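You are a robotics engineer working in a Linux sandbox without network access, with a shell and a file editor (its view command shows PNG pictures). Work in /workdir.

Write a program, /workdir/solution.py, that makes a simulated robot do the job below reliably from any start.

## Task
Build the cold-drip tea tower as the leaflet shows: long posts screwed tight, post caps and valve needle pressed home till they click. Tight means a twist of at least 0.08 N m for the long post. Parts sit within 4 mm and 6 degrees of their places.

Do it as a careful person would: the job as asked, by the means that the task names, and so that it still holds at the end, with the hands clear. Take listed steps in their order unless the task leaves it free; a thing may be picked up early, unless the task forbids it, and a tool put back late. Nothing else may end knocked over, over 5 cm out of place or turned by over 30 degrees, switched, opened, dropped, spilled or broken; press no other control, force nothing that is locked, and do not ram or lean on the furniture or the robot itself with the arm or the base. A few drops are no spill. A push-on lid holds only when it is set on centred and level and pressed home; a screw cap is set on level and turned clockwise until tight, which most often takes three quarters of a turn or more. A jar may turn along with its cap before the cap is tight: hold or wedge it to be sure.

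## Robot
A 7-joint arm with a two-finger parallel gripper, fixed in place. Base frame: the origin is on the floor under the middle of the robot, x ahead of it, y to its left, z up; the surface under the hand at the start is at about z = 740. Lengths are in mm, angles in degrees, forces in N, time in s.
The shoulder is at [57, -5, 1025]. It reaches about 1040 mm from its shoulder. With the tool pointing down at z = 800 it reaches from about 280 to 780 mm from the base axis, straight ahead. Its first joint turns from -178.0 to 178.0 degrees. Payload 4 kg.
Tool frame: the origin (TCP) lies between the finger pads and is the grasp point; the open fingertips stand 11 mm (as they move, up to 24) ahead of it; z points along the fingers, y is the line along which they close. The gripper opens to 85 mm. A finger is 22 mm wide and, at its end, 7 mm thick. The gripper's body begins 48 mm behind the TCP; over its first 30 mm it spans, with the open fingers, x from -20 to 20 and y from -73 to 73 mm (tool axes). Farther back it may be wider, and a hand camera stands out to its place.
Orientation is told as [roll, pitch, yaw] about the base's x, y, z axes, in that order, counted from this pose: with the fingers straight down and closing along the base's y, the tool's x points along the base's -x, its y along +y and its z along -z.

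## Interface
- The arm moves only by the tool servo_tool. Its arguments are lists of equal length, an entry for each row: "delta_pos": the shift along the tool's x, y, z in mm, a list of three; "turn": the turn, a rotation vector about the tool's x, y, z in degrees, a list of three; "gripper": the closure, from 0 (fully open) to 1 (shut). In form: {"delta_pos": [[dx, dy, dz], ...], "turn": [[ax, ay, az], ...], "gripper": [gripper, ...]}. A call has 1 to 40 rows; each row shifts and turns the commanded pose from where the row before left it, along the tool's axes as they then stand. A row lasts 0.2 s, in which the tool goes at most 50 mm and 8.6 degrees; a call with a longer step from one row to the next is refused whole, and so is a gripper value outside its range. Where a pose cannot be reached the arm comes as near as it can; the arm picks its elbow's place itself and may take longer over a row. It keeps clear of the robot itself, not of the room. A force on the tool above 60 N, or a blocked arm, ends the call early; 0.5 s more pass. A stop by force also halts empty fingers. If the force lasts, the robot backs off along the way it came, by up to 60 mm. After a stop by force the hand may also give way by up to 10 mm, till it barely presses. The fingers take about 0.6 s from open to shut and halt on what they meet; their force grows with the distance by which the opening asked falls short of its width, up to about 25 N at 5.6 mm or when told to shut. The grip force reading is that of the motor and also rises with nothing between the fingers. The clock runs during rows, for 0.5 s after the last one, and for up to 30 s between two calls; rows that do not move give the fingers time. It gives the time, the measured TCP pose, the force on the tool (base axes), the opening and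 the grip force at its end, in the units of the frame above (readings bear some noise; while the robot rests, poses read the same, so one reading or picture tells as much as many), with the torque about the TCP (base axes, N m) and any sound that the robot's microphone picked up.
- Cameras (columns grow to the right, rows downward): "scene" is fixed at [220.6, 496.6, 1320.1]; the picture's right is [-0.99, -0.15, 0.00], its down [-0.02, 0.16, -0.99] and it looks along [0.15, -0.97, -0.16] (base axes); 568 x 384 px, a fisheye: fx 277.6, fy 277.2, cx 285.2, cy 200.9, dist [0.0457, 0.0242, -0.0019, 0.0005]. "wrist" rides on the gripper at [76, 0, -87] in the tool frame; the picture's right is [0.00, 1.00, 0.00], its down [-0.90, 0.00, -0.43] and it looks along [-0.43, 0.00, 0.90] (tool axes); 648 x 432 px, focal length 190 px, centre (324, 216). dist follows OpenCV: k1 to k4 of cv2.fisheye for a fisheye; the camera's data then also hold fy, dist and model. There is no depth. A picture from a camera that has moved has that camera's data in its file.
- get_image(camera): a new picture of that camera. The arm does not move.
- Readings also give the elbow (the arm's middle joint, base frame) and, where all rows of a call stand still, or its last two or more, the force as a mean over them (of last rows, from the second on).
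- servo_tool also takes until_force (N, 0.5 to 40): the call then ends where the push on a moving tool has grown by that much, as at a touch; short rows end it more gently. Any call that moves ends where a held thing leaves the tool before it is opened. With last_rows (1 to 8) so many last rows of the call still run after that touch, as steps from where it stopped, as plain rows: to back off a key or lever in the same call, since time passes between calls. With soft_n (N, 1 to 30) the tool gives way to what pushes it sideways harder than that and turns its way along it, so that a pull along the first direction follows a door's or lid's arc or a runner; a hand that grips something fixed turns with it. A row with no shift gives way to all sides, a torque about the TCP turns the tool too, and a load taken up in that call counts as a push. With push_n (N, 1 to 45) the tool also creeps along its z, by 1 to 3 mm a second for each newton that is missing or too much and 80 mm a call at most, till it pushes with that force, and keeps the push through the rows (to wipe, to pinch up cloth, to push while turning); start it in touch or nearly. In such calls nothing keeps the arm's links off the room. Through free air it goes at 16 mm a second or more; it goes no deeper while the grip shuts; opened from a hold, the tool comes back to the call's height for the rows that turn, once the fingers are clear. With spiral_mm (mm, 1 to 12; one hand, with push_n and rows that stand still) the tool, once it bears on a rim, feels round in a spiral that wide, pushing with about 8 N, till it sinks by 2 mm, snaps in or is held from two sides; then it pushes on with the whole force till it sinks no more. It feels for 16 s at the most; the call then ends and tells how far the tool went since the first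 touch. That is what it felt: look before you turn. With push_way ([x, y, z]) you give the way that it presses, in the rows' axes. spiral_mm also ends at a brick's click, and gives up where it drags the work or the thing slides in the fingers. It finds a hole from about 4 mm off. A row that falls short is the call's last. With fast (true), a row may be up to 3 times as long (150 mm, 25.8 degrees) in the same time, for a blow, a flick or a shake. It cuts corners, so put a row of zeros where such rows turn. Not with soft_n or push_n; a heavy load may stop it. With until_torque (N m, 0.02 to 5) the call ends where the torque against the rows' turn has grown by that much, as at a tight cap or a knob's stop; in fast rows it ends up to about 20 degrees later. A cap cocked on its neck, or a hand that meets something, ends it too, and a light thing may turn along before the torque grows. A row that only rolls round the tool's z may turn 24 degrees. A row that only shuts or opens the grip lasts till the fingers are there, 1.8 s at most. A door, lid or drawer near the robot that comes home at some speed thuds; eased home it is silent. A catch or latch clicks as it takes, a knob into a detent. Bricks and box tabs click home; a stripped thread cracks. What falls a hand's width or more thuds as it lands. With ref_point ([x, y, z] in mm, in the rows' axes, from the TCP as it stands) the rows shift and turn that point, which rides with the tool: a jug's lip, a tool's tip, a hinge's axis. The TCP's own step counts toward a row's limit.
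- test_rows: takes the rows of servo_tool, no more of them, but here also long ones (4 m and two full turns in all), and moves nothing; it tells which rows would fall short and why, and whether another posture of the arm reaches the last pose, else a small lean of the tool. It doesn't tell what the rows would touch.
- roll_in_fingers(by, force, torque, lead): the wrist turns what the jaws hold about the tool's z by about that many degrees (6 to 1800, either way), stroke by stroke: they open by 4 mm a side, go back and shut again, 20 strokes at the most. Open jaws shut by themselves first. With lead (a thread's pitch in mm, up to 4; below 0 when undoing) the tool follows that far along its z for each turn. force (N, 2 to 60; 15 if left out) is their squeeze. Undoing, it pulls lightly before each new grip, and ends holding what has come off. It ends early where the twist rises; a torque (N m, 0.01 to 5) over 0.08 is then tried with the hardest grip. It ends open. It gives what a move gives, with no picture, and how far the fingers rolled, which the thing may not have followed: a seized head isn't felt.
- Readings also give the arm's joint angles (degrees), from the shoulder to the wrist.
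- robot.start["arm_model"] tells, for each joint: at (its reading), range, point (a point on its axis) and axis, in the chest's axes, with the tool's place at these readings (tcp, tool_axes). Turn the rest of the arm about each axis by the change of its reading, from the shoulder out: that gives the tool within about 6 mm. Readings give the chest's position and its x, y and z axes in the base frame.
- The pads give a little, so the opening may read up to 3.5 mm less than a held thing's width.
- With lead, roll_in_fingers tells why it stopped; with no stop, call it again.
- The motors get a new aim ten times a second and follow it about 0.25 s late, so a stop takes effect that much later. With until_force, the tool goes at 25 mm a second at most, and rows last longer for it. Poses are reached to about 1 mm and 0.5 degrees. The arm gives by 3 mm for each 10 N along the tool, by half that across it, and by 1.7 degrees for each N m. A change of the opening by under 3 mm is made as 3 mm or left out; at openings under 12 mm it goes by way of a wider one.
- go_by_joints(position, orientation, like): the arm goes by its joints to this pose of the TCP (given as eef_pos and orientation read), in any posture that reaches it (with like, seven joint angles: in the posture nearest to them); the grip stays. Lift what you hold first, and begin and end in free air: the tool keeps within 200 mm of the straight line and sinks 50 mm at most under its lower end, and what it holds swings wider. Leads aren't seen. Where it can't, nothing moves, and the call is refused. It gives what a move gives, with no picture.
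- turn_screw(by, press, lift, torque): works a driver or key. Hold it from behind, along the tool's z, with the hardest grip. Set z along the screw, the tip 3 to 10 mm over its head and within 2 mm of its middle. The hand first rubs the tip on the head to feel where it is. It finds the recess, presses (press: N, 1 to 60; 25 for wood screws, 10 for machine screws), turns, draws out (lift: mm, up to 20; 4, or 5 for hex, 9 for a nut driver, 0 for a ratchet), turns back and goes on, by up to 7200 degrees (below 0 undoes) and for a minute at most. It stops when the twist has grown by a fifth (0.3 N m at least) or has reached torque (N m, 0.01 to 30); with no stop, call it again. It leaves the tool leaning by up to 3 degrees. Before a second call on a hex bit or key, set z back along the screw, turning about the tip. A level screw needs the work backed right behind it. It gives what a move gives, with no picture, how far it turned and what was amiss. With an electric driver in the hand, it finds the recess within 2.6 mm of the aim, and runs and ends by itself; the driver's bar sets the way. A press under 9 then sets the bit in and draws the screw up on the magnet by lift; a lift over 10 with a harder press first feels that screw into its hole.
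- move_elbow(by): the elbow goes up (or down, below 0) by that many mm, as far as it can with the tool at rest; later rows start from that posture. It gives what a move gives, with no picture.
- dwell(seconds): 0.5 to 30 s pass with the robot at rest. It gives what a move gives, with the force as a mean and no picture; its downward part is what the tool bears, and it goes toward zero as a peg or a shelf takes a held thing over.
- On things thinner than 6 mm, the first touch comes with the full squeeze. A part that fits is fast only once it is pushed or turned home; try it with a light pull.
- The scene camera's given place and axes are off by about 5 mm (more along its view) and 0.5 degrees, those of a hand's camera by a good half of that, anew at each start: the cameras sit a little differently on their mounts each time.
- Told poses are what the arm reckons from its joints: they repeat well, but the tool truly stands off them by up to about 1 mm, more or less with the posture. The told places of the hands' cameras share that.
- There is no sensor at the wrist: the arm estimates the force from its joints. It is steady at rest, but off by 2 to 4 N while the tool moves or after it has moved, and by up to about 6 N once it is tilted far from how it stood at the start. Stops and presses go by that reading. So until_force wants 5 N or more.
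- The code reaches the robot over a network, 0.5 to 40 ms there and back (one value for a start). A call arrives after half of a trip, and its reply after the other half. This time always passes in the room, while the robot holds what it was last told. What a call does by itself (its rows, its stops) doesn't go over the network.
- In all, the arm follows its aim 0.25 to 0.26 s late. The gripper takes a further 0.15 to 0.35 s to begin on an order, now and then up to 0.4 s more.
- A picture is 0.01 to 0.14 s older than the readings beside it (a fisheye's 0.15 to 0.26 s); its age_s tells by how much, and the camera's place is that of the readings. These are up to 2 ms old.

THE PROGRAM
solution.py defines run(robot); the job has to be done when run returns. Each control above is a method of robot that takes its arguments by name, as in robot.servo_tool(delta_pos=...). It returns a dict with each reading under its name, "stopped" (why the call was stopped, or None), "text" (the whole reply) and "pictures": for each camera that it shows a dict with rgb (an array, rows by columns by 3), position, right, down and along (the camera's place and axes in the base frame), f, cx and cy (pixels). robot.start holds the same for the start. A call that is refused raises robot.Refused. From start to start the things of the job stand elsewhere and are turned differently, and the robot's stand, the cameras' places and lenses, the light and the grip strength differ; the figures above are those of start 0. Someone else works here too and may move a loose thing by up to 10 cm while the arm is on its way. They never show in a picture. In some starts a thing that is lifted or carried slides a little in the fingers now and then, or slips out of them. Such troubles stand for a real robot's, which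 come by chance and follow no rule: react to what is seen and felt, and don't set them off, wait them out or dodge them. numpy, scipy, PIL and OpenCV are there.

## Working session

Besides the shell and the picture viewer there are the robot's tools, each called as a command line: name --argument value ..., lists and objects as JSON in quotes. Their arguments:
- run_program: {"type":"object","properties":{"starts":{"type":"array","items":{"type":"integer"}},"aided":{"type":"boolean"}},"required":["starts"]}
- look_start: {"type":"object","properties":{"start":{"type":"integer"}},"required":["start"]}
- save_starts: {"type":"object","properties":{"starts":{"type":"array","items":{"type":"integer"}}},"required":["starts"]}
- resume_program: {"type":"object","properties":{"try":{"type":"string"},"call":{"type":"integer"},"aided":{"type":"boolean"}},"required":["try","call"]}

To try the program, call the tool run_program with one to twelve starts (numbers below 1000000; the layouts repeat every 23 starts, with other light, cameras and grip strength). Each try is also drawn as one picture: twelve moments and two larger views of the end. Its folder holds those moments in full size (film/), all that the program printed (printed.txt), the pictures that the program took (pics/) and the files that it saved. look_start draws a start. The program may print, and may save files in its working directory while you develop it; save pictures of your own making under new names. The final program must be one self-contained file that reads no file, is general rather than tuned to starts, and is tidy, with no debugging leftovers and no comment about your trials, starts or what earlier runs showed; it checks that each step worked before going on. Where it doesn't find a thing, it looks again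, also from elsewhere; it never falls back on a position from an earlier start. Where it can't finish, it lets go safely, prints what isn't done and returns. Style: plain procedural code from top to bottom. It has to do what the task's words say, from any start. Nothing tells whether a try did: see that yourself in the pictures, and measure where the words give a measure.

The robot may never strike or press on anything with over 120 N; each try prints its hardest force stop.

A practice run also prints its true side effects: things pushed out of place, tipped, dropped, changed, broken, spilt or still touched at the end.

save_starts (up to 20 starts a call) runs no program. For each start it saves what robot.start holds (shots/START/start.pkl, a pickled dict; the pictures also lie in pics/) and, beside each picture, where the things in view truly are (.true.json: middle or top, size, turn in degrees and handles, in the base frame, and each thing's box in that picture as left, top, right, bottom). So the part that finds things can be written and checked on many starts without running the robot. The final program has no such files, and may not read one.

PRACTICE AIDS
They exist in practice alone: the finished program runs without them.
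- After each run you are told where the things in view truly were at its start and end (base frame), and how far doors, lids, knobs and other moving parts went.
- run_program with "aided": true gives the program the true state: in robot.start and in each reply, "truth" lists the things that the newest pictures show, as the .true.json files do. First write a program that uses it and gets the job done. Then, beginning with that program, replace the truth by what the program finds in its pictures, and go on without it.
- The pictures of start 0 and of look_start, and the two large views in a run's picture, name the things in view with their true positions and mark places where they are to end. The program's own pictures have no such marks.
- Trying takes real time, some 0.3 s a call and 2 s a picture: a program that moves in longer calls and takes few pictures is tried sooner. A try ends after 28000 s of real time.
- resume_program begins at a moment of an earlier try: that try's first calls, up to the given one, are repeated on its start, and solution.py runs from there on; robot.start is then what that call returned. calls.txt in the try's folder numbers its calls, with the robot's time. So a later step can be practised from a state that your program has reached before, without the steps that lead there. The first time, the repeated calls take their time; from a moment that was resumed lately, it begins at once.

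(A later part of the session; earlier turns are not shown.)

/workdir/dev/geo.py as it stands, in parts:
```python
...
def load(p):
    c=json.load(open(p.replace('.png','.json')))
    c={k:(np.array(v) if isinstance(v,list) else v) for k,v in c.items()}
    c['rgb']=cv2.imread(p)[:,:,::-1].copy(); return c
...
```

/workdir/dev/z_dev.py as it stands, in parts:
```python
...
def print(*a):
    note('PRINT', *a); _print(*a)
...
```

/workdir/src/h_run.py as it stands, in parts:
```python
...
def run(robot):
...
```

run_program --starts '[200,201,202,203,204,205,206,207,208,209]' --aided false

```text
start 200: the program ran to its end; ended at 1329 s after 681 calls; force stops 0; side effects: none; picture: runs/067_start200/film.png
truly, at the start (base frame, mm): tower base middle [540.0, -22.0, 757.0], turned -88.0 degrees; short post middle [596.0, 377.0, 791.0], turned 74.0 degrees; short post middle [645.0, 364.0, 791.0], turned 74.0 degrees; short post middle [693.0, 351.0, 791.0], turned 74.0 degrees; shelf ring middle [443.0, 196.0, 747.0], turned 109.0 degrees; shelf ring middle [645.0, 200.0, 747.0], turned 160.0 degrees; glass carafe middle [750.0, -151.0, 779.0], turned 167.0 degrees; carafe funnel middle [635.0, -221.0, 748.0], turned 41.0 degrees; short leaf glass middle [724.0, -231.0, 767.0], turned 2.0 degrees; tall water glass middle [536.0, -540.0, 787.0], turned 80.0 degrees; stemmed leaf filter middle [433.0, -207.0, 777.0], turned 116.0 degrees; drip spreader middle [376.0, 26.0, 748.0], turned -119.0 degrees; ice grid middle [435.0, -407.0, 773.0], turned -89.0 degrees; wooden lid middle [526.0, -298.0, 748.0], turned 27.0 degrees; long post middle [609.0, 424.0, 827.0], turned 74.0 degrees; post cap middle [359.0, -458.0, 750.0], turned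 145.0 degrees
truly, at the end (base frame, mm): tower base middle [540.0, -22.0, 757.0], turned -88.0 degrees; short post middle [506.0, 34.0, 959.0], turned 71.0 degrees; shelf ring middle [540.0, -23.0, 987.0], turned 152.0 degrees; shelf ring middle [540.0, -22.0, 906.0], turned 151.0 degrees; glass carafe middle [540.0, -22.0, 803.0], turned 118.0 degrees; tall water glass middle [540.0, -23.0, 1003.0], turned 121.0 degrees; ice grid middle [540.0, -22.0, 1031.0], turned -47.0 degrees; wooden lid middle [540.0, -23.0, 1052.0], turned 59.0 degrees; long post middle [505.0, 34.0, 845.0], turned 69.0 degrees; post cap middle [606.0, -20.0, 1005.0], turned -135.0 degrees; post cap middle [509.0, -80.0, 1005.0], turned 2.0 degrees; long post middle [606.0, -20.0, 845.0], turned 41.0 degrees; post cap middle [506.0, 34.0, 1005.0], turned -12.0 degrees; copper valve needle middle [540.0, -22.0, 1019.0], turned -123.0 degrees
Trouble: the needle slipped out of the fingers

start 201: the program ran to its end; ended at 1122 s after 563 calls; force stops 0; side effects: none; picture: runs/067_start201/film.png
truly, at the start (base frame, mm): tower base middle [514.0, 130.0, 757.0], turned -90.0 degrees; short post middle [473.0, 523.0, 791.0], turned 111.0 degrees; short post middle [520.0, 541.0, 791.0], turned 111.0 degrees; short post middle [566.0, 558.0, 791.0], turned 111.0 degrees; shelf ring middle [387.0, 357.0, 747.0], turned -3.0 degrees; shelf ring middle [594.0, 358.0, 747.0], turned 159.0 degrees; glass carafe middle [351.0, 84.0, 779.0], turned -135.0 degrees; carafe funnel middle [520.0, -21.0, 748.0], turned 179.0 degrees; short leaf glass middle [568.0, -403.0, 776.0], turned -30.0 degrees; tall water glass middle [339.0, -236.0, 787.0], turned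 177.0 degrees; stemmed leaf filter middle [783.0, -90.0, 777.0], turned -148.0 degrees; drip spreader middle [695.0, 47.0, 748.0], turned -123.0 degrees; ice grid middle [444.0, -226.0, 773.0], turned -40.0 degrees; wooden lid middle [315.0, 190.0, 748.0], turned 107.0 degrees; long post middle [456.0, 568.0, 827.0], turned 111.0 degrees; post cap middle [520.0, -212.0, 750.0], turned 12.0 degrees
truly, at the end (base frame, mm): tower base middle [514.0, 130.0, 757.0], turned -90.0 degrees; short post middle [482.0, 187.0, 959.0], turned 115.0 degrees; short post middle [581.0, 130.0, 959.0], turned 75.0 degrees; shelf ring middle [515.0, 130.0, 987.0], turned 30.0 degrees; shelf ring middle [515.0, 130.0, 906.0], turned 150.0 degrees; glass carafe middle [515.0, 130.0, 803.0], turned -91.0 degrees; carafe funnel middle [515.0, 130.0, 843.0], turned -131.0 degrees; short leaf glass middle [516.0, 130.0, 894.0], turned -70.0 degrees; tall water glass middle [516.0, 131.0, 1003.0], turned -128.0 degrees; drip spreader middle [516.0, 130.0, 932.0], turned -112.0 degrees; ice grid middle [515.0, 131.0, 1031.0], turned 5.0 degrees; wooden lid middle [516.0, 130.0, 1052.0], turned 88.0 degrees; long post middle [481.0, 187.0, 845.0], turned 87.0 degrees; post cap middle [481.0, 73.0, 1005.0], turned 28.0 degrees; long post middle [481.0, 73.0, 845.0], turned 70.0 degrees; post cap middle [581.0, 130.0, 1005.0], turned 59.0 degrees

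start 202: the program ran to its end; ended at 1173 s after 573 calls; force stops 0; side effects: none; picture: runs/067_start202/film.png
truly, at the start (base frame, mm): tower base middle [519.0, -72.0, 757.0], turned -90.0 degrees; short post middle [578.0, 316.0, 791.0], turned 80.0 degrees; short post middle [627.0, 308.0, 791.0], turned 80.0 degrees; short post middle [677.0, 299.0, 791.0], turned 80.0 degrees; shelf ring middle [473.0, 162.0, 747.0], turned 105.0 degrees; shelf ring middle [684.0, 140.0, 747.0], turned 87.0 degrees; glass carafe middle [700.0, -153.0, 779.0], turned 22.0 degrees; carafe funnel middle [721.0, -259.0, 748.0], turned -180.0 degrees; short leaf glass middle [746.0, -352.0, 767.0], turned -83.0 degrees; tall water glass middle [381.0, -556.0, 787.0], turned 16.0 degrees; stemmed leaf filter middle [398.0, -379.0, 777.0], turned -85.0 degrees; drip spreader middle [557.0, -380.0, 748.0], turned 11.0 degrees; ice grid middle [516.0, -521.0, 773.0], turned -59.0 degrees; wooden lid middle [531.0, -244.0, 748.0], turned -124.0 degrees; long post middle [587.0, 364.0, 827.0], turned 80.0 degrees; post cap middle [404.0, -282.0, 750.0], turned -105.0 degrees
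truly, at the end (base frame, mm): tower base middle [519.0, -72.0, 757.0], turned -90.0 degrees; short post middle [486.0, -15.0, 959.0], turned 65.0 degrees; shelf ring middle [519.0, -73.0, 906.0], turned 150.0 degrees; shelf ring middle [519.0, -73.0, 987.0], turned 150.0 degrees; glass carafe middle [519.0, -73.0, 803.0], turned -24.0 degrees; tall water glass middle [519.0, -72.0, 1003.0], turned 66.0 degrees; ice grid middle [519.0, -73.0, 1031.0], turned -19.0 degrees; wooden lid middle [519.0, -72.0, 1052.0], turned -104.0 degrees; long post middle [486.0, -15.0, 845.0], turned 70.0 degrees; post cap middle [485.0, -129.0, 1005.0], turned -81.0 degrees; long post middle [485.0, -129.0, 845.0], turned 48.0 degrees; post cap middle [585.0, -73.0, 1005.0], turned -78.0 degrees; long post middle [585.0, -73.0, 845.0], turned 40.0 degrees; post cap middle [486.0, -15.0, 1005.0], turned 2.0 degrees; copper valve needle middle [519.0, -72.0, 1019.0], turned 35.0 degrees

start 203: the program ran to its end; ended at 1104 s after 553 calls; force stops 0; side effects: none; picture: runs/067_start203/film.png
truly, at the start (base frame, mm): tower base middle [537.0, 119.0, 757.0], turned -178.0 degrees; short post middle [337.0, 510.0, 791.0], turned 106.0 degrees; short post middle [385.0, 524.0, 791.0], turned 106.0 degrees; short post middle [433.0, 538.0, 791.0], turned 106.0 degrees; shelf ring middle [312.0, 284.0, 747.0], turned 10.0 degrees; shelf ring middle [517.0, 347.0, 747.0], turned 70.0 degrees; glass carafe middle [548.0, -37.0, 779.0], turned 81.0 degrees; carafe funnel middle [322.0, 122.0, 748.0], turned -148.0 degrees; short leaf glass middle [706.0, -143.0, 776.0], turned 31.0 degrees; tall water glass middle [323.0, -290.0, 787.0], turned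 96.0 degrees; stemmed leaf filter middle [385.0, 34.0, 777.0], turned -28.0 degrees; drip spreader middle [313.0, -158.0, 748.0], turned -90.0 degrees; ice grid middle [441.0, -329.0, 773.0], turned -15.0 degrees; wooden lid middle [429.0, -78.0, 748.0], turned 105.0 degrees; long post middle [324.0, 556.0, 827.0], turned 106.0 degrees; post cap middle [470.0, -166.0, 750.0], turned 9.0 degrees
truly, at the end (base frame, mm): tower base middle [537.0, 118.0, 757.0], turned -178.0 degrees; short post middle [479.0, 150.0, 959.0], turned 88.0 degrees; short post middle [593.0, 153.0, 959.0], turned 83.0 degrees; shelf ring middle [537.0, 118.0, 987.0], turned -59.0 degrees; shelf ring middle [537.0, 118.0, 906.0], turned 62.0 degrees; glass carafe middle [537.0, 118.0, 803.0], turned 83.0 degrees; tall water glass middle [537.0, 117.0, 1003.0], turned 158.0 degrees; ice grid middle [538.0, 117.0, 1031.0], turned 41.0 degrees; wooden lid middle [536.0, 117.0, 1052.0], turned 123.0 degrees; long post middle [593.0, 153.0, 845.0], turned 90.0 degrees; post cap middle [593.0, 153.0, 1005.0], turned 35.0 degrees; long post middle [479.0, 150.0, 845.0], turned 97.0 degrees; post cap middle [539.0, 52.0, 1005.0], turned 22.0 degrees; post cap middle [479.0, 150.0, 1005.0], turned 99.0 degrees; copper valve needle middle [537.0, 117.0, 1019.0], turned 53.0 degrees

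start 204: the program ran to its end; ended at 1072 s after 541 calls; force stops 0; side effects: none; picture: runs/067_start204/film.png
truly, at the start (base frame, mm): tower base middle [464.0, 130.0, 757.0], turned -90.0 degrees; short post middle [353.0, 483.0, 791.0], turned 94.0 degrees; short post middle [403.0, 486.0, 791.0], turned 94.0 degrees; short post middle [453.0, 490.0, 791.0], turned 94.0 degrees; shelf ring middle [349.0, 342.0, 747.0], turned 110.0 degrees; shelf ring middle [541.0, 342.0, 747.0], turned 160.0 degrees; glass carafe middle [642.0, 50.0, 779.0], turned 39.0 degrees; carafe funnel middle [425.0, -125.0, 748.0], turned 68.0 degrees; tall water glass middle [688.0, -242.0, 787.0], turned 48.0 degrees; stemmed leaf filter middle [323.0, -339.0, 777.0], turned -129.0 degrees; drip spreader middle [310.0, 81.0, 748.0], turned 153.0 degrees; ice grid middle [456.0, -37.0, 773.0], turned -20.0 degrees; wooden lid middle [327.0, -78.0, 748.0], turned 28.0 degrees; long post middle [350.0, 531.0, 827.0], turned 94.0 degrees; post cap middle [374.0, -282.0, 750.0], turned -79.0 degrees; long post middle [400.0, 534.0, 827.0], turned 94.0 degrees
truly, at the end (base frame, mm): tower base middle [464.0, 131.0, 757.0], turned -90.0 degrees; short post middle [431.0, 73.0, 959.0], turned 78.0 degrees; short post middle [431.0, 188.0, 959.0], turned 94.0 degrees; shelf ring middle [464.0, 131.0, 987.0], turned 150.0 degrees; shelf ring middle [465.0, 131.0, 906.0], turned 150.0 degrees; glass carafe middle [464.0, 131.0, 803.0], turned 94.0 degrees; carafe funnel middle [465.0, 131.0, 843.0], turned 53.0 degrees; short leaf glass middle [466.0, 132.0, 894.0], turned -88.0 degrees; tall water glass middle [465.0, 132.0, 1003.0], turned 94.0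 degrees; drip spreader middle [464.0, 131.0, 932.0], turned -117.0 degrees; ice grid middle [465.0, 133.0, 1031.0], turned 5.0 degrees; wooden lid middle [463.0, 132.0, 1052.0], turned 63.0 degrees; long post middle [431.0, 188.0, 845.0], turned 99.0 degrees; post cap middle [530.0, 131.0, 1005.0], turned -26.0 degrees; long post middle [530.0, 131.0, 845.0], turned 52.0 degrees; post cap middle [431.0, 188.0, 1005.0], turned 45.0 degrees

start 205: the program ran to its end; ended at 1147 s after 581 calls; force stops 0; side effects: none; picture: runs/067_start205/film.png
truly, at the start (base frame, mm): tower base middle [495.0, 30.0, 757.0], turned -90.0 degrees; short post middle [474.0, 416.0, 791.0], turned 79.0 degrees; short post middle [523.0, 406.0, 791.0], turned 79.0 degrees; short post middle [572.0, 397.0, 791.0], turned 79.0 degrees; shelf ring middle [349.0, 242.0, 747.0], turned 110.0 degrees; shelf ring middle [557.0, 253.0, 747.0], turned 163.0 degrees; glass carafe middle [759.0, -206.0, 779.0], turned 127.0 degrees; carafe funnel middle [382.0, -184.0, 748.0], turned 78.0 degrees; short leaf glass middle [317.0, -39.0, 776.0], turned 69.0 degrees; tall water glass middle [440.0, -474.0, 787.0], turned -20.0 degrees; stemmed leaf filter middle [474.0, -120.0, 777.0], turned 40.0 degrees; drip spreader middle [411.0, -381.0, 748.0], turned 112.0 degrees; ice grid middle [323.0, -319.0, 773.0], turned -64.0 degrees; wooden lid middle [598.0, -164.0, 748.0], turned 74.0 degrees; long post middle [483.0, 463.0, 827.0], turned 79.0 degrees; post cap middle [394.0, -256.0, 750.0], turned -75.0 degrees
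truly, at the end (base frame, mm): tower base middle [495.0, 30.0, 757.0], turned -90.0 degrees; short post middle [462.0, 87.0, 959.0], turned 79.0 degrees; shelf ring middle [495.0, 29.0, 987.0], turned 30.0 degrees; shelf ring middle [495.0, 29.0, 906.0], turned 150.0 degrees; glass carafe middle [496.0, 29.0, 803.0], turned -93.0 degrees; tall water glass middle [496.0, 29.0, 1003.0], turned 20.0 degrees; ice grid middle [495.0, 29.0, 1031.0], turned -10.0 degrees; wooden lid middle [495.0, 29.0, 1052.0], turned 140.0 degrees; long post middle [462.0, 87.0, 845.0], turned 79.0 degrees; post cap middle [561.0, 29.0, 1005.0], turned -50.0 degrees; long post middle [561.0, 29.0, 845.0], turned 40.0 degrees; post cap middle [462.0, -28.0, 1005.0], turned -48.0 degrees; post cap middle [462.0, 87.0, 1005.0], turned -11.0 degrees; copper valve needle middle [495.0, 28.0, 1019.0], turned 24.0 degrees
Trouble: the ice grid slipped out of the fingers

start 206: the program ran to its end; ended at 1065 s after 524 calls; force stops 0; side effects: none; picture: runs/067_start206/film.png
truly, at the start (base frame, mm): tower base middle [581.0, -79.0, 757.0], turned 89.0 degrees; short post middle [431.0, 312.0, 791.0], turned 80.0 degrees; short post middle [480.0, 304.0, 791.0], turned 80.0 degrees; short post middle [529.0, 296.0, 791.0], turned 80.0 degrees; shelf ring middle [421.0, 145.0, 747.0], turned 118.0 degrees; shelf ring middle [632.0, 161.0, 747.0], turned -7.0 degrees; glass carafe middle [656.0, -249.0, 779.0], turned 86.0 degrees; carafe funnel middle [343.0, -43.0, 748.0], turned -160.0 degrees; short leaf glass middle [695.0, -395.0, 776.0], turned 9.0 degrees; tall water glass middle [450.0, -351.0, 787.0], turned 9.0 degrees; stemmed leaf filter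 middle [361.0, -174.0, 777.0], turned 6.0 degrees; drip spreader middle [331.0, -508.0, 748.0], turned -128.0 degrees; ice grid middle [454.0, -265.0, 773.0], turned 29.0 degrees; wooden lid middle [365.0, -260.0, 748.0], turned 15.0 degrees; long post middle [439.0, 360.0, 827.0], turned 80.0 degrees; post cap middle [377.0, -372.0, 750.0], turned 151.0 degrees
truly, at the end (base frame, mm): tower base middle [581.0, -79.0, 757.0], turned 89.0 degrees; short post middle [515.0, -78.0, 959.0], turned 54.0 degrees; short post middle [613.0, -137.0, 959.0], turned 29.0 degrees; shelf ring middle [582.0, -80.0, 987.0], turned 88.0 degrees; shelf ring middle [581.0, -79.0, 906.0], turned -31.0 degrees; glass carafe middle [581.0, -80.0, 803.0], turned 109.0 degrees; carafe funnel middle [581.0, -80.0, 843.0], turned 154.0 degrees; short leaf glass middle [581.0, -79.0, 894.0], turned 32.0 degrees; tall water glass middle [582.0, -80.0, 1003.0], turned 43.0 degrees; drip spreader middle [581.0, -80.0, 932.0], turned -75.0 degrees; ice grid middle [581.0, -80.0, 1031.0], turned 57.0 degrees; wooden lid middle [581.0, -80.0, 1052.0], turned 48.0 degrees; long post middle [616.0, -23.0, 845.0], turned 69.0 degrees; post cap middle [613.0, -137.0, 1005.0], turned 150.0 degrees; long post middle [613.0, -137.0, 845.0], turned 27.0 degrees; post cap middle [616.0, -23.0, 1005.0], turned -163.0 degrees

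start 207: the program ran to its end; ended at 1099 s after 534 calls; force stops 0; side effects: none; picture: runs/067_start207/film.png
truly, at the start (base frame, mm): tower base middle [523.0, -44.0, 757.0], turned -90.0 degrees; short post middle [465.0, 362.0, 791.0], turned 74.0 degrees; short post middle [513.0, 348.0, 791.0], turned 74.0 degrees; short post middle [561.0, 334.0, 791.0], turned 74.0 degrees; shelf ring middle [401.0, 168.0, 747.0], turned 111.0 degrees; shelf ring middle [627.0, 207.0, 747.0], turned 174.0 degrees; glass carafe middle [765.0, -150.0, 779.0], turned -96.0 degrees; carafe funnel middle [670.0, 52.0, 748.0], turned 20.0 degrees; short leaf glass middle [588.0, -519.0, 776.0], turned -136.0 degrees; tall water glass middle [801.0, -289.0, 787.0], turned 45.0 degrees; stemmed leaf filter middle [442.0, -524.0, 777.0], turned 58.0 degrees; drip spreader middle [464.0, -360.0, 748.0], turned 108.0 degrees; ice grid middle [532.0, -191.0, 773.0], turned 80.0 degrees; wooden lid middle [430.0, -258.0, 748.0], turned -175.0 degrees; long post middle [478.0, 408.0, 827.0], turned 74.0 degrees; long post middle [526.0, 394.0, 827.0], turned 74.0 degrees
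truly, at the end (base frame, mm): tower base middle [523.0, -44.0, 757.0], turned -90.0 degrees; short post middle [490.0, 13.0, 959.0], turned 69.0 degrees; shelf ring middle [524.0, -45.0, 987.0], turned 30.0 degrees; shelf ring middle [523.0, -45.0, 906.0], turned 150.0 degrees; glass carafe middle [523.0, -45.0, 803.0], turned 24.0 degrees; tall water glass middle [523.0, -45.0, 1003.0], turned 59.0 degrees; ice grid middle [523.0, -46.0, 1031.0], turned 176.0 degrees; wooden lid middle [523.0, -45.0, 1052.0], turned -144.0 degrees; long post middle [490.0, -102.0, 845.0], turned 16.0 degrees; post cap middle [490.0, 13.0, 1005.0], turned -178.0 degrees; long post middle [490.0, 13.0, 845.0], turned 70.0 degrees; post cap middle [490.0, -102.0, 1005.0], turned -80.0 degrees; long post middle [589.0, -45.0, 845.0], turned 34.0 degrees; post cap middle [590.0, -45.0, 1005.0], turned -127.0 degrees; copper valve needle middle [523.0, -45.0, 1019.0], turned 23.0 degrees

start 208: the program ran to its end; ended at 1220 s after 608 calls; force stops 0; side effects: none; picture: runs/067_start208/film.png
truly, at the start (base frame, mm): tower base middle [564.0, 30.0, 757.0], turned -90.0 degrees; short post middle [464.0, 425.0, 791.0], turned 80.0 degrees; short post middle [513.0, 416.0, 791.0], turned 80.0 degrees; short post middle [563.0, 408.0, 791.0], turned 80.0 degrees; shelf ring middle [457.0, 251.0, 747.0], turned 107.0 degrees; shelf ring middle [682.0, 272.0, 747.0], turned -96.0 degrees; glass carafe middle [754.0, -54.0, 779.0], turned 149.0 degrees; carafe funnel middle [394.0, 88.0, 748.0], turned -172.0 degrees; short leaf glass middle [777.0, -175.0, 776.0], turned -109.0 degrees; tall water glass middle [654.0, -478.0, 770.0], turned 2.0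 degrees; stemmed leaf filter middle [492.0, -170.0, 777.0], turned -22.0 degrees; drip spreader middle [453.0, -285.0, 748.0], turned -107.0 degrees; ice grid middle [743.0, -377.0, 773.0], turned -102.0 degrees; wooden lid middle [393.0, -158.0, 748.0], turned 91.0 degrees; long post middle [472.0, 472.0, 827.0], turned 80.0 degrees; post cap middle [605.0, -176.0, 750.0], turned -90.0 degrees
truly, at the end (base frame, mm): tower base middle [564.0, 30.0, 757.0], turned -90.0 degrees; short post middle [531.0, 87.0, 959.0], turned 76.0 degrees; shelf ring middle [565.0, 30.0, 906.0], turned 150.0 degrees; shelf ring middle [565.0, 30.0, 987.0], turned -90.0 degrees; glass carafe middle [565.0, 30.0, 803.0], turned -145.0 degrees; tall water glass middle [565.0, 30.0, 1003.0], turned 10.0 degrees; ice grid middle [565.0, 29.0, 1031.0], turned -72.0 degrees; wooden lid middle [566.0, 29.0, 1052.0], turned 122.0 degrees; long post middle [532.0, -27.0, 845.0], turned 66.0 degrees; post cap middle [531.0, 87.0, 1005.0], turned -36.0 degrees; long post middle [630.0, 30.0, 845.0], turned 51.0 degrees; post cap middle [631.0, 30.0, 1005.0], turned 149.0 degrees; long post middle [531.0, 87.0, 845.0], turned 105.0 degrees; post cap middle [532.0, -27.0, 1005.0], turned 178.0 degrees; copper valve needle middle [565.0, 29.0, 1019.0], turned 36.0 degrees
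Trouble: the filter slipped out of the fingers

start 209: the program ran to its end; ended at 1098 s after 535 calls; force stops 0; side effects: none; picture: runs/067_start209/film.png
truly, at the start (base frame, mm): tower base middle [400.0, -91.0, 757.0], turned -180.0 degrees; short post middle [510.0, 320.0, 791.0], turned 80.0 degrees; short post middle [559.0, 312.0, 791.0], turned 80.0 degrees; short post middle [608.0, 303.0, 791.0], turned 80.0 degrees; shelf ring middle [344.0, 154.0, 747.0], turned 110.0 degrees; shelf ring middle [562.0, 177.0, 747.0], turned 179.0 degrees; glass carafe middle [577.0, -74.0, 779.0], turned -45.0 degrees; carafe funnel middle [567.0, -246.0, 748.0], turned -158.0 degrees; short leaf glass middle [700.0, -158.0, 776.0], turned -130.0 degrees; tall water glass middle [759.0, -318.0, 787.0], turned 64.0 degrees; stemmed leaf filter middle [304.0, -518.0, 777.0], turned -42.0 degrees; drip spreader middle [337.0, -432.0, 748.0], turned -140.0 degrees; ice grid middle [507.0, -586.0, 773.0], turned 117.0 degrees; wooden lid middle [330.0, -272.0, 748.0], turned 44.0 degrees; long post middle [518.0, 368.0, 827.0], turned 80.0 degrees; post cap middle [348.0, -354.0, 750.0], turned -6.0 degrees
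truly, at the end (base frame, mm): tower base middle [401.0, -91.0, 757.0], turned 180.0 degrees; short post middle [458.0, -58.0, 959.0], turned 56.0 degrees; short post middle [344.0, -58.0, 959.0], turned 40.0 degrees; shelf ring middle [401.0, -91.0, 906.0], turned -60.0 degrees; shelf ring middle [400.0, -91.0, 987.0], turned -180.0 degrees; glass carafe middle [400.0, -91.0, 803.0], turned -64.0 degrees; carafe funnel middle [401.0, -90.0, 843.0], turned -133.0 degrees; short leaf glass middle [401.0, -91.0, 894.0], turned -130.0 degrees; tall water glass middle [399.0, -91.0, 1003.0], turned 0.0 degrees; drip spreader middle [401.0, -91.0, 932.0], turned -100.0 degrees; ice grid middle [399.0, -92.0, 1031.0], turned 92.0 degrees; wooden lid middle [400.0, -91.0, 1052.0], turned 73.0 degrees; post cap middle [343.0, -58.0, 1005.0], turned -56.0 degrees; long post middle [458.0, -58.0, 845.0], turned 60.0 degrees; post cap middle [401.0, -157.0, 1005.0], turned -70.0 degrees; long post middle [344.0, -58.0, 845.0], turned 40.0 degrees
```

```bash
cd /workdir; ls runs/067_start208 | head; ls runs/067_start208/pics | tail -5; ls runs/067_start208/pics | wc -l; ls runs/067_start208/film; head -3 runs/067_start208/calls.txt | cut -c1-300; grep -n roll runs/067_start208/calls.txt | cut -c1-400; tail -4 runs/067_start208/calls.txt | cut -c1-300
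```

```text
calls.txt
film
film.png
pics
printed.txt
solution.py
635_wrist.png
640_wrist.json
640_wrist.png
650_wrist.json
650_wrist.png
258
00_0s.png
01_29s.png
02_73s.png
03_124s.png
04_155s.png
05_264s.png
06_386s.png
07_535s.png
08_661s.png
09_822s.png
10_1015s.png
11_1220s.png
1 1.3 s servo_tool
2 2.5 s move_elbow
3 10.7 s go_by_joints
93:93 237.7 s roll_in_fingers
94:94 264.1 s roll_in_fingers
116:116 360.3 s roll_in_fingers
117:117 386.0 s roll_in_fingers
140:140 482.4 s roll_in_fingers
141:141 508.4 s roll_in_fingers
605 1217.2 s servo_tool
606 1218.3 s servo_tool
607 1218.3 s get_image
608 1219.6 s servo_tool
```

```bash
cd /workdir; cat > dev/visits.py <<'EOF'
# visits.py out.png run... : for each try, the last picture of each visit of the hand over the tower's middle, and the very last one
import sys,glob,json,re,numpy as np
from PIL import Image,ImageDraw
rows=[]
for r in sys.argv[2:]:
    js=sorted(glob.glob(f'runs/{r}/pics/*_wrist.json'),key=lambda f:int(re.findall(r'(\d+)_wrist',f)[0]))
    D=[json.load(open(f)) for f in js]
    def tcp(d):
        R=np.array([d['right'],d['down'],d['along']]).T
        M=np.array([[0,1,0],[-0.9026,0,-0.4305],[-0.4305,0,0.9026]]).T
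        T=R@M.T
        return np.array(d['position'])-T@[76.35,0,-86],T
    P=[tcp(d) for d in D]
    # the tower's axis, from the last picture (the hand draws back straight over the lid)
    c=P[-1][0][:2]
    over=[np.linalg.norm(p[:2]-c)<28 for p,_ in P]
    idx=[i for i in range(30,len(P)) if over[i] and (i+1==len(P) or not over[i+1])]
    tiles=[]
    for i in idx:
        d=D[i];R=np.array([d['right'],d['down'],d['along']]).T
        l=(np.r_[c,P[i][0][2]-75]-d['position'])@R;u=np.array([d['cx'],d['cy']])+d['f']*l[:2]/l[2]
        im=Image.open(js[i][:-4]+'png').convert('RGB').crop((u[0]-55,u[1]-60,u[0]+55,u[1]+50)).resize((132,132))
        ImageDraw.Draw(im).text((2,2),r[-3:]+':'+re.findall(r'(\d+)_wrist',js[i])[0],fill='yellow');tiles.append(im)
    rows.append(tiles)
W=max(map(len,rows));S=Image.new('RGB',(132*W,132*len(rows)))
for y,t in enumerate(rows):
    for x,im in enumerate(t):S.paste(im,(132*x,132*y))
S.save(sys.argv[1]);print(S.size)
EOF
python dev/visits.py v/visits67.png $(ls runs | grep ^067)
```

```text
(1452, 1320)
```

View /workdir/v/visits67.png

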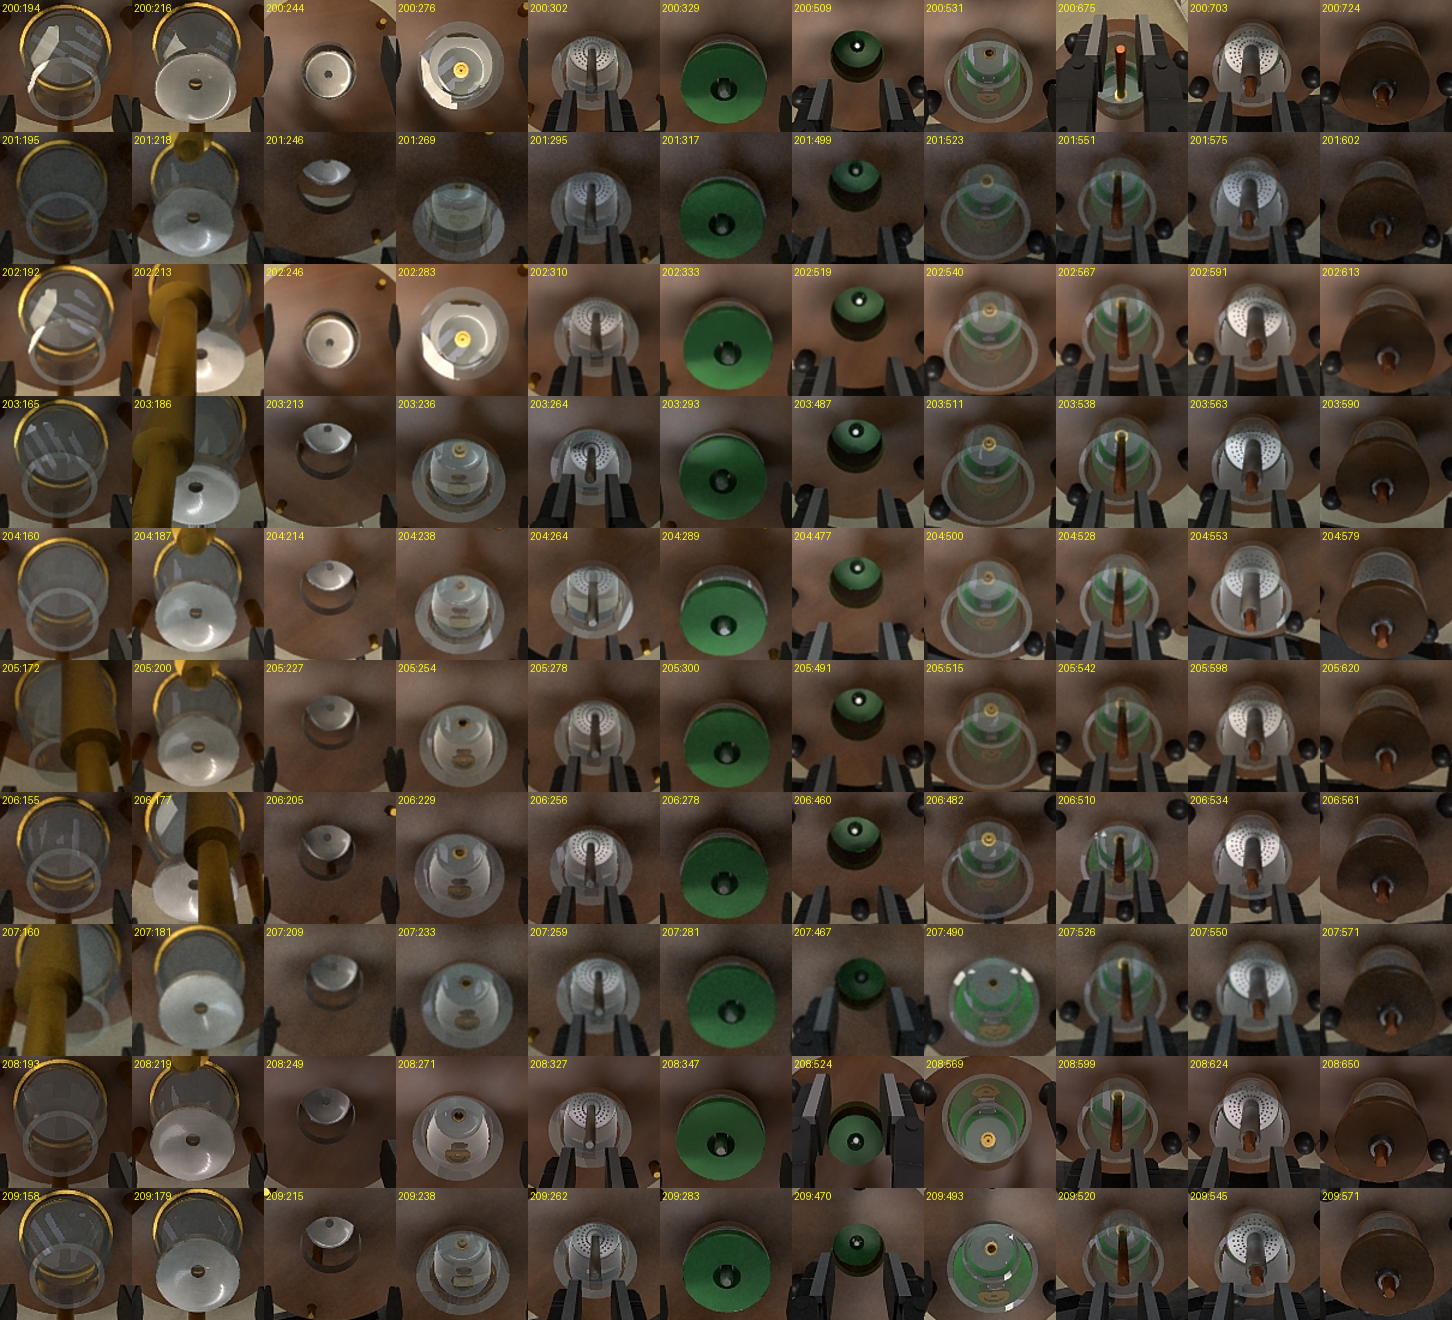

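run_program --starts '[210,211,212,213,214,215,216]' --aided false

```text
start 210: the program ran to its end; ended at 1086 s after 544 calls; force stops 0; side effects: none; picture: runs/068_start210/film.png
truly, at the start (base frame, mm): tower base middle [581.0, -85.0, 757.0], turned -92.0 degrees; short post middle [456.0, 308.0, 791.0], turned 103.0 degrees; short post middle [505.0, 319.0, 791.0], turned 103.0 degrees; short post middle [554.0, 331.0, 791.0], turned 103.0 degrees; shelf ring middle [443.0, 134.0, 747.0], turned 111.0 degrees; shelf ring middle [638.0, 156.0, 747.0], turned 164.0 degrees; glass carafe middle [485.0, -257.0, 779.0], turned 8.0 degrees; carafe funnel middle [383.0, -40.0, 748.0], turned 131.0 degrees; short leaf glass middle [688.0, -249.0, 776.0], turned -61.0 degrees; tall water glass middle [692.0, -571.0, 787.0], turned -22.0 degrees; stemmed leaf filter middle [526.0, -499.0, 777.0], turned 129.0 degrees; drip spreader middle [376.0, -302.0, 748.0], turned -25.0 degrees; ice grid middle [806.0, -227.0, 773.0], turned -99.0 degrees; wooden lid middle [474.0, -416.0, 748.0], turned 77.0 degrees; long post middle [445.0, 354.0, 827.0], turned 103.0 degrees; post cap middle [391.0, -170.0, 750.0], turned 43.0 degrees
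truly, at the end (base frame, mm): tower base middle [581.0, -85.0, 757.0], turned -92.0 degrees; short post middle [546.0, -141.0, 959.0], turned 51.0 degrees; short post middle [550.0, -27.0, 959.0], turned 66.0 degrees; shelf ring middle [581.0, -86.0, 987.0], turned 148.0 degrees; shelf ring middle [582.0, -86.0, 906.0], turned 148.0 degrees; glass carafe middle [581.0, -84.0, 803.0], turned -23.0 degrees; carafe funnel middle [581.0, -85.0, 843.0], turned 73.0 degrees; tall water glass middle [580.0, -85.0, 1003.0], turned -9.0 degrees; drip spreader middle [583.0, -86.0, 932.0], turned 11.0 degrees; ice grid middle [581.0, -85.0, 1031.0], turned -95.0 degrees; wooden lid middle [581.0, -85.0, 1052.0], turned 115.0 degrees; long post middle [647.0, -88.0, 845.0], turned 54.0 degrees; post cap middle [647.0, -88.0, 1005.0], turned 61.0 degrees; long post middle [546.0, -141.0, 845.0], turned 54.0 degrees; post cap middle [550.0, -27.0, 1005.0], turned 73.0 degrees; long post middle [550.0, -27.0, 845.0], turned 68.0 degrees

start 211: the program ran to its end; ended at 1222 s after 612 calls; force stops 0; side effects: none; picture: runs/068_start211/film.png
truly, at the start (base frame, mm): tower base middle [488.0, 11.0, 757.0], turned 103.0 degrees; short post middle [498.0, 390.0, 791.0], turned 97.0 degrees; short post middle [547.0, 396.0, 791.0], turned 97.0 degrees; short post middle [597.0, 401.0, 791.0], turned 97.0 degrees; shelf ring middle [399.0, 242.0, 747.0], turned 110.0 degrees; shelf ring middle [601.0, 242.0, 747.0], turned 161.0 degrees; glass carafe middle [553.0, -180.0, 779.0], turned 95.0 degrees; carafe funnel middle [790.0, -275.0, 748.0], turned -2.0 degrees; short leaf glass middle [529.0, -298.0, 767.0], turned -114.0 degrees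; tall water glass middle [558.0, -448.0, 787.0], turned -8.0 degrees; stemmed leaf filter middle [323.0, -376.0, 777.0], turned -108.0 degrees; drip spreader middle [447.0, -297.0, 748.0], turned -107.0 degrees; ice grid middle [464.0, -157.0, 773.0], turned -96.0 degrees; wooden lid middle [367.0, -174.0, 748.0], turned 125.0 degrees; long post middle [492.0, 438.0, 827.0], turned 97.0 degrees; post cap middle [317.0, 70.0, 750.0], turned -14.0 degrees
truly, at the end (base frame, mm): tower base middle [488.0, 11.0, 757.0], turned 103.0 degrees; short post middle [424.0, -4.0, 959.0], turned 65.0 degrees; short post middle [508.0, 74.0, 959.0], turned 76.0 degrees; shelf ring middle [489.0, 11.0, 987.0], turned 103.0 degrees; shelf ring middle [489.0, 10.0, 906.0], turned 103.0 degrees; glass carafe middle [488.0, 10.0, 803.0], turned 127.0 degrees; carafe funnel middle [489.0, 11.0, 843.0], turned 131.0 degrees; short leaf glass middle [488.0, 10.0, 894.0], turned -46.0 degrees; tall water glass middle [490.0, 10.0, 1003.0], turned 35.0 degrees; drip spreader middle [488.0, 11.0, 932.0], turned -64.0 degrees; ice grid middle [490.0, 10.0, 1031.0], turned -82.0 degrees; wooden lid middle [490.0, 10.0, 1052.0], turned 162.0 degrees; post cap middle [508.0, 74.0, 1005.0], turned -69.0 degrees; long post middle [424.0, -4.0, 845.0], turned 76.0 degrees; post cap middle [533.0, -38.0, 1005.0], turned 65.0 degrees; long post middle [508.0, 74.0, 845.0], turned 103.0 degrees
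Trouble: the fingers missed the cap

start 212: the program ran to its end; ended at 1097 s after 533 calls; force stops 0; side effects: none; picture: runs/068_start212/film.png
truly, at the start (base frame, mm): tower base middle [600.0, -22.0, 757.0], turned -88.0 degrees; short post middle [502.0, 361.0, 791.0], turned 85.0 degrees; short post middle [551.0, 356.0, 791.0], turned 85.0 degrees; short post middle [601.0, 351.0, 791.0], turned 85.0 degrees; shelf ring middle [503.0, 206.0, 747.0], turned 103.0 degrees; shelf ring middle [719.0, 208.0, 747.0], turned 161.0 degrees; glass carafe middle [841.0, -138.0, 779.0], turned 29.0 degrees; carafe funnel middle [604.0, -295.0, 748.0], turned -77.0 degrees; short leaf glass middle [563.0, -182.0, 776.0], turned -86.0 degrees; tall water glass middle [919.0, -256.0, 787.0], turned 125.0 degrees; stemmed leaf filter middle [435.0, -35.0, 777.0], turned 86.0 degrees; drip spreader middle [524.0, -295.0, 748.0], turned 83.0 degrees; ice grid middle [482.0, -422.0, 773.0], turned -69.0 degrees; wooden lid middle [423.0, -124.0, 748.0], turned -179.0 degrees; long post middle [506.0, 408.0, 827.0], turned 85.0 degrees; post cap middle [419.0, -192.0, 750.0], turned -122.0 degrees
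truly, at the end (base frame, mm): tower base middle [600.0, -22.0, 757.0], turned -88.0 degrees; short post middle [566.0, 34.0, 959.0], turned 67.0 degrees; shelf ring middle [600.0, -22.0, 906.0], turned 152.0 degrees; shelf ring middle [600.0, -22.0, 987.0], turned -88.0 degrees; glass carafe middle [601.0, -21.0, 803.0], turned -173.0 degrees; short leaf glass middle [601.0, -22.0, 894.0], turned -34.0 degrees; tall water glass middle [600.0, -22.0, 1003.0], turned 156.0 degrees; drip spreader middle [601.0, -22.0, 932.0], turned 109.0 degrees; ice grid middle [600.0, -23.0, 1031.0], turned -27.0 degrees; wooden lid middle [599.0, -23.0, 1052.0], turned -163.0 degrees; long post middle [666.0, -20.0, 845.0], turned 37.0 degrees; post cap middle [569.0, -80.0, 1005.0], turned -57.0 degrees; long post middle [566.0, 34.0, 845.0], turned 71.0 degrees; post cap middle [666.0, -20.0, 1005.0], turned -97.0 degrees; long post middle [569.0, -80.0, 845.0], turned 41.0 degrees; post cap middle [566.0, 34.0, 1005.0], turned 14.0 degrees

start 213: the program ran to its end; ended at 1065 s after 528 calls; force stops 0; side effects: none; picture: runs/068_start213/film.png
truly, at the start (base frame, mm): tower base middle [464.0, -70.0, 757.0], turned -90.0 degrees; short post middle [505.0, 315.0, 791.0], turned 94.0 degrees; short post middle [555.0, 319.0, 791.0], turned 94.0 degrees; short post middle [605.0, 322.0, 791.0], turned 94.0 degrees; shelf ring middle [350.0, 147.0, 747.0], turned 106.0 degrees; shelf ring middle [526.0, 189.0, 747.0], turned 177.0 degrees; glass carafe middle [612.0, -251.0, 779.0], turned 0.0 degrees; carafe funnel middle [303.0, -108.0, 748.0], turned -12.0 degrees; short leaf glass middle [736.0, -321.0, 776.0], turned 70.0 degrees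; tall water glass middle [409.0, -590.0, 787.0], turned -141.0 degrees; stemmed leaf filter middle [331.0, -198.0, 777.0], turned -5.0 degrees; drip spreader middle [532.0, -570.0, 748.0], turned 46.0 degrees; ice grid middle [295.0, -327.0, 773.0], turned 141.0 degrees; wooden lid middle [322.0, -428.0, 748.0], turned -112.0 degrees; long post middle [502.0, 363.0, 827.0], turned 94.0 degrees; post cap middle [592.0, -141.0, 750.0], turned -4.0 degrees
truly, at the end (base frame, mm): tower base middle [464.0, -70.0, 757.0], turned -90.0 degrees; short post middle [431.0, -13.0, 959.0], turned 65.0 degrees; short post middle [530.0, -70.0, 959.0], turned 55.0 degrees; shelf ring middle [465.0, -71.0, 987.0], turned 30.0 degrees; shelf ring middle [465.0, -70.0, 906.0], turned 150.0 degrees; glass carafe middle [465.0, -69.0, 803.0], turned -35.0 degrees; short leaf glass middle [466.0, -70.0, 894.0], turned 85.0 degrees; tall water glass middle [465.0, -70.0, 1003.0], turned -150.0 degrees; drip spreader middle [466.0, -70.0, 932.0], turned 81.0 degrees; ice grid middle [466.0, -70.0, 1031.0], turned -169.0 degrees; wooden lid middle [465.0, -70.0, 1052.0], turned -60.0 degrees; long post middle [431.0, -13.0, 845.0], turned 70.0 degrees; post cap middle [432.0, -127.0, 1005.0], turned -1.0 degrees; long post middle [530.0, -70.0, 845.0], turned 54.0 degrees; post cap middle [431.0, -13.0, 1005.0], turned 70.0 degrees; post cap middle [530.0, -70.0, 1005.0], turned 61.0 degrees

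start 214: the program ran to its end; ended at 1063 s after 534 calls; force stops 0; side effects: none; picture: runs/068_start214/film.png
truly, at the start (base frame, mm): tower base middle [451.0, -78.0, 757.0], turned -91.0 degrees; short post middle [525.0, 294.0, 791.0], turned 97.0 degrees; short post middle [574.0, 300.0, 791.0], turned 97.0 degrees; short post middle [624.0, 305.0, 791.0], turned 97.0 degrees; shelf ring middle [349.0, 142.0, 747.0], turned 110.0 degrees; shelf ring middle [541.0, 142.0, 747.0], turned 160.0 degrees; glass carafe middle [659.0, -156.0, 779.0], turned 95.0 degrees; carafe funnel middle [441.0, -521.0, 748.0], turned 5.0 degrees; short leaf glass middle [676.0, -270.0, 776.0], turned -131.0 degrees; tall water glass middle [287.0, -198.0, 787.0], turned 67.0 degrees; stemmed leaf filter middle [385.0, -226.0, 777.0], turned -125.0 degrees; drip spreader middle [511.0, -248.0, 748.0], turned -57.0 degrees; ice grid middle [452.0, -438.0, 773.0], turned 167.0 degrees; wooden lid middle [303.0, -441.0, 748.0], turned 4.0 degrees; long post middle [519.0, 342.0, 827.0], turned 97.0 degrees; post cap middle [383.0, -297.0, 750.0], turned -41.0 degrees
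truly, at the end (base frame, mm): tower base middle [450.0, -78.0, 757.0], turned -91.0 degrees; short post middle [516.0, -79.0, 959.0], turned 56.0 degrees; short post middle [418.0, -20.0, 959.0], turned 65.0 degrees; shelf ring middle [450.0, -78.0, 987.0], turned 29.0 degrees; shelf ring middle [450.0, -78.0, 906.0], turned 149.0 degrees; glass carafe middle [450.0, -78.0, 803.0], turned 49.0 degrees; short leaf glass middle [450.0, -78.0, 894.0], turned -117.0 degrees; tall water glass middle [449.0, -78.0, 1003.0], turned 96.0 degrees; ice grid middle [449.0, -78.0, 1031.0], turned -154.0 degrees; wooden lid middle [449.0, -78.0, 1052.0], turned 54.0 degrees; long post middle [516.0, -79.0, 845.0], turned 51.0 degrees; post cap middle [416.0, -134.0, 1005.0], turned -37.0 degrees; post cap middle [418.0, -20.0, 1005.0], turned -35.0 degrees; long post middle [418.0, -20.0, 845.0], turned 81.0 degrees; post cap middle [516.0, -79.0, 1005.0], turned -101.0 degrees; copper valve needle middle [449.0, -78.0, 1019.0], turned 51.0 degrees

start 215: the program ran to its end; ended at 1186 s after 593 calls; force stops 0; side effects: none; picture: runs/068_start215/film.png
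truly, at the start (base frame, mm): tower base middle [464.0, 80.0, 757.0], turned -90.0 degrees; short post middle [451.0, 440.0, 791.0], turned 99.0 degrees; short post middle [501.0, 448.0, 791.0], turned 99.0 degrees; short post middle [550.0, 456.0, 791.0], turned 99.0 degrees; shelf ring middle [349.0, 292.0, 747.0], turned 110.0 degrees; shelf ring middle [541.0, 292.0, 747.0], turned 160.0 degrees; glass carafe middle [619.0, 82.0, 779.0], turned -94.0 degrees; carafe funnel middle [496.0, -61.0, 748.0], turned 163.0 degrees; short leaf glass middle [437.0, -238.0, 767.0], turned -53.0 degrees; tall water glass middle [706.0, -164.0, 787.0], turned 154.0 degrees; stemmed leaf filter middle [341.0, -232.0, 777.0], turned 72.0 degrees; drip spreader middle [287.0, -145.0, 748.0], turned -129.0 degrees; ice grid middle [456.0, -396.0, 773.0], turned -63.0 degrees; wooden lid middle [645.0, -64.0, 748.0], turned 58.0 degrees; long post middle [444.0, 488.0, 827.0], turned 99.0 degrees; post cap middle [305.0, 136.0, 750.0], turned 31.0 degrees
truly, at the end (base frame, mm): tower base middle [464.0, 80.0, 757.0], turned -90.0 degrees; short post middle [431.0, 137.0, 959.0], turned 84.0 degrees; shelf ring middle [464.0, 80.0, 906.0], turned 30.0 degrees; shelf ring middle [464.0, 80.0, 987.0], turned 150.0 degrees; glass carafe middle [464.0, 81.0, 803.0], turned -44.0 degrees; tall water glass middle [464.0, 79.0, 1003.0], turned 180.0 degrees; ice grid middle [464.0, 80.0, 1031.0], turned -2.0 degrees; wooden lid middle [464.0, 80.0, 1052.0], turned 73.0 degrees; long post middle [431.0, 137.0, 845.0], turned 90.0 degrees; post cap middle [432.0, 23.0, 1005.0], turned 161.0 degrees; long post middle [530.0, 81.0, 845.0], turned 60.0 degrees; post cap middle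 [530.0, 81.0, 1005.0], turned -62.0 degrees; long post middle [431.0, 23.0, 845.0], turned 66.0 degrees; post cap middle [431.0, 137.0, 1005.0], turned 157.0 degrees; copper valve needle middle [464.0, 79.0, 1019.0], turned 59.0 degrees
Trouble: the fingers met something

start 216: the program ran to its end; ended at 1185 s after 593 calls; force stops 0; side effects: none; picture: runs/068_start216/film.png
truly, at the start (base frame, mm): tower base middle [464.0, 80.0, 757.0], turned -90.0 degrees; short post middle [487.0, 459.0, 791.0], turned 108.0 degrees; short post middle [535.0, 474.0, 791.0], turned 108.0 degrees; short post middle [583.0, 490.0, 791.0], turned 108.0 degrees; shelf ring middle [349.0, 292.0, 747.0], turned 110.0 degrees; shelf ring middle [577.0, 308.0, 747.0], turned 168.0 degrees; glass carafe middle [647.0, 7.0, 779.0], turned 173.0 degrees; carafe funnel middle [628.0, 120.0, 748.0], turned -133.0 degrees; short leaf glass middle [524.0, -352.0, 766.0], turned -178.0 degrees; tall water glass middle [748.0, -151.0, 787.0], turned 62.0 degrees; stemmed leaf filter middle [319.0, 80.0, 777.0], turned -161.0 degrees; drip spreader middle [433.0, -82.0, 748.0], turned 142.0 degrees; ice grid middle [654.0, -84.0, 773.0], turned -65.0 degrees; wooden lid middle [448.0, -453.0, 748.0], turned -145.0 degrees; long post middle [473.0, 505.0, 827.0], turned 108.0 degrees; post cap middle [262.0, -130.0, 750.0], turned -26.0 degrees
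truly, at the end (base frame, mm): tower base middle [464.0, 80.0, 757.0], turned -90.0 degrees; short post middle [431.0, 137.0, 959.0], turned 89.0 degrees; short post middle [530.0, 80.0, 959.0], turned 73.0 degrees; shelf ring middle [465.0, 81.0, 906.0], turned 150.0 degrees; shelf ring middle [464.0, 80.0, 987.0], turned 150.0 degrees; glass carafe middle [465.0, 81.0, 803.0], turned -127.0 degrees; short leaf glass middle [464.0, 81.0, 894.0], turned -5.0 degrees; tall water glass middle [465.0, 81.0, 1003.0], turned 83.0 degrees; stemmed leaf filter middle [465.0, 81.0, 910.0], turned 69.0 degrees; ice grid middle [464.0, 80.0, 1031.0], turned -40.0 degrees; wooden lid middle [465.0, 81.0, 1052.0], turned 175.0 degrees; long post middle [431.0, 137.0, 845.0], turned 101.0 degrees; post cap middle [431.0, 23.0, 1005.0], turned 18.0 degrees; post cap middle [530.0, 80.0, 1005.0], turned -12.0 degrees; long post middle [530.0, 80.0, 845.0], turned 76.0 degrees; post cap middle [431.0, 137.0, 1005.0], turned 77.0 degrees
```

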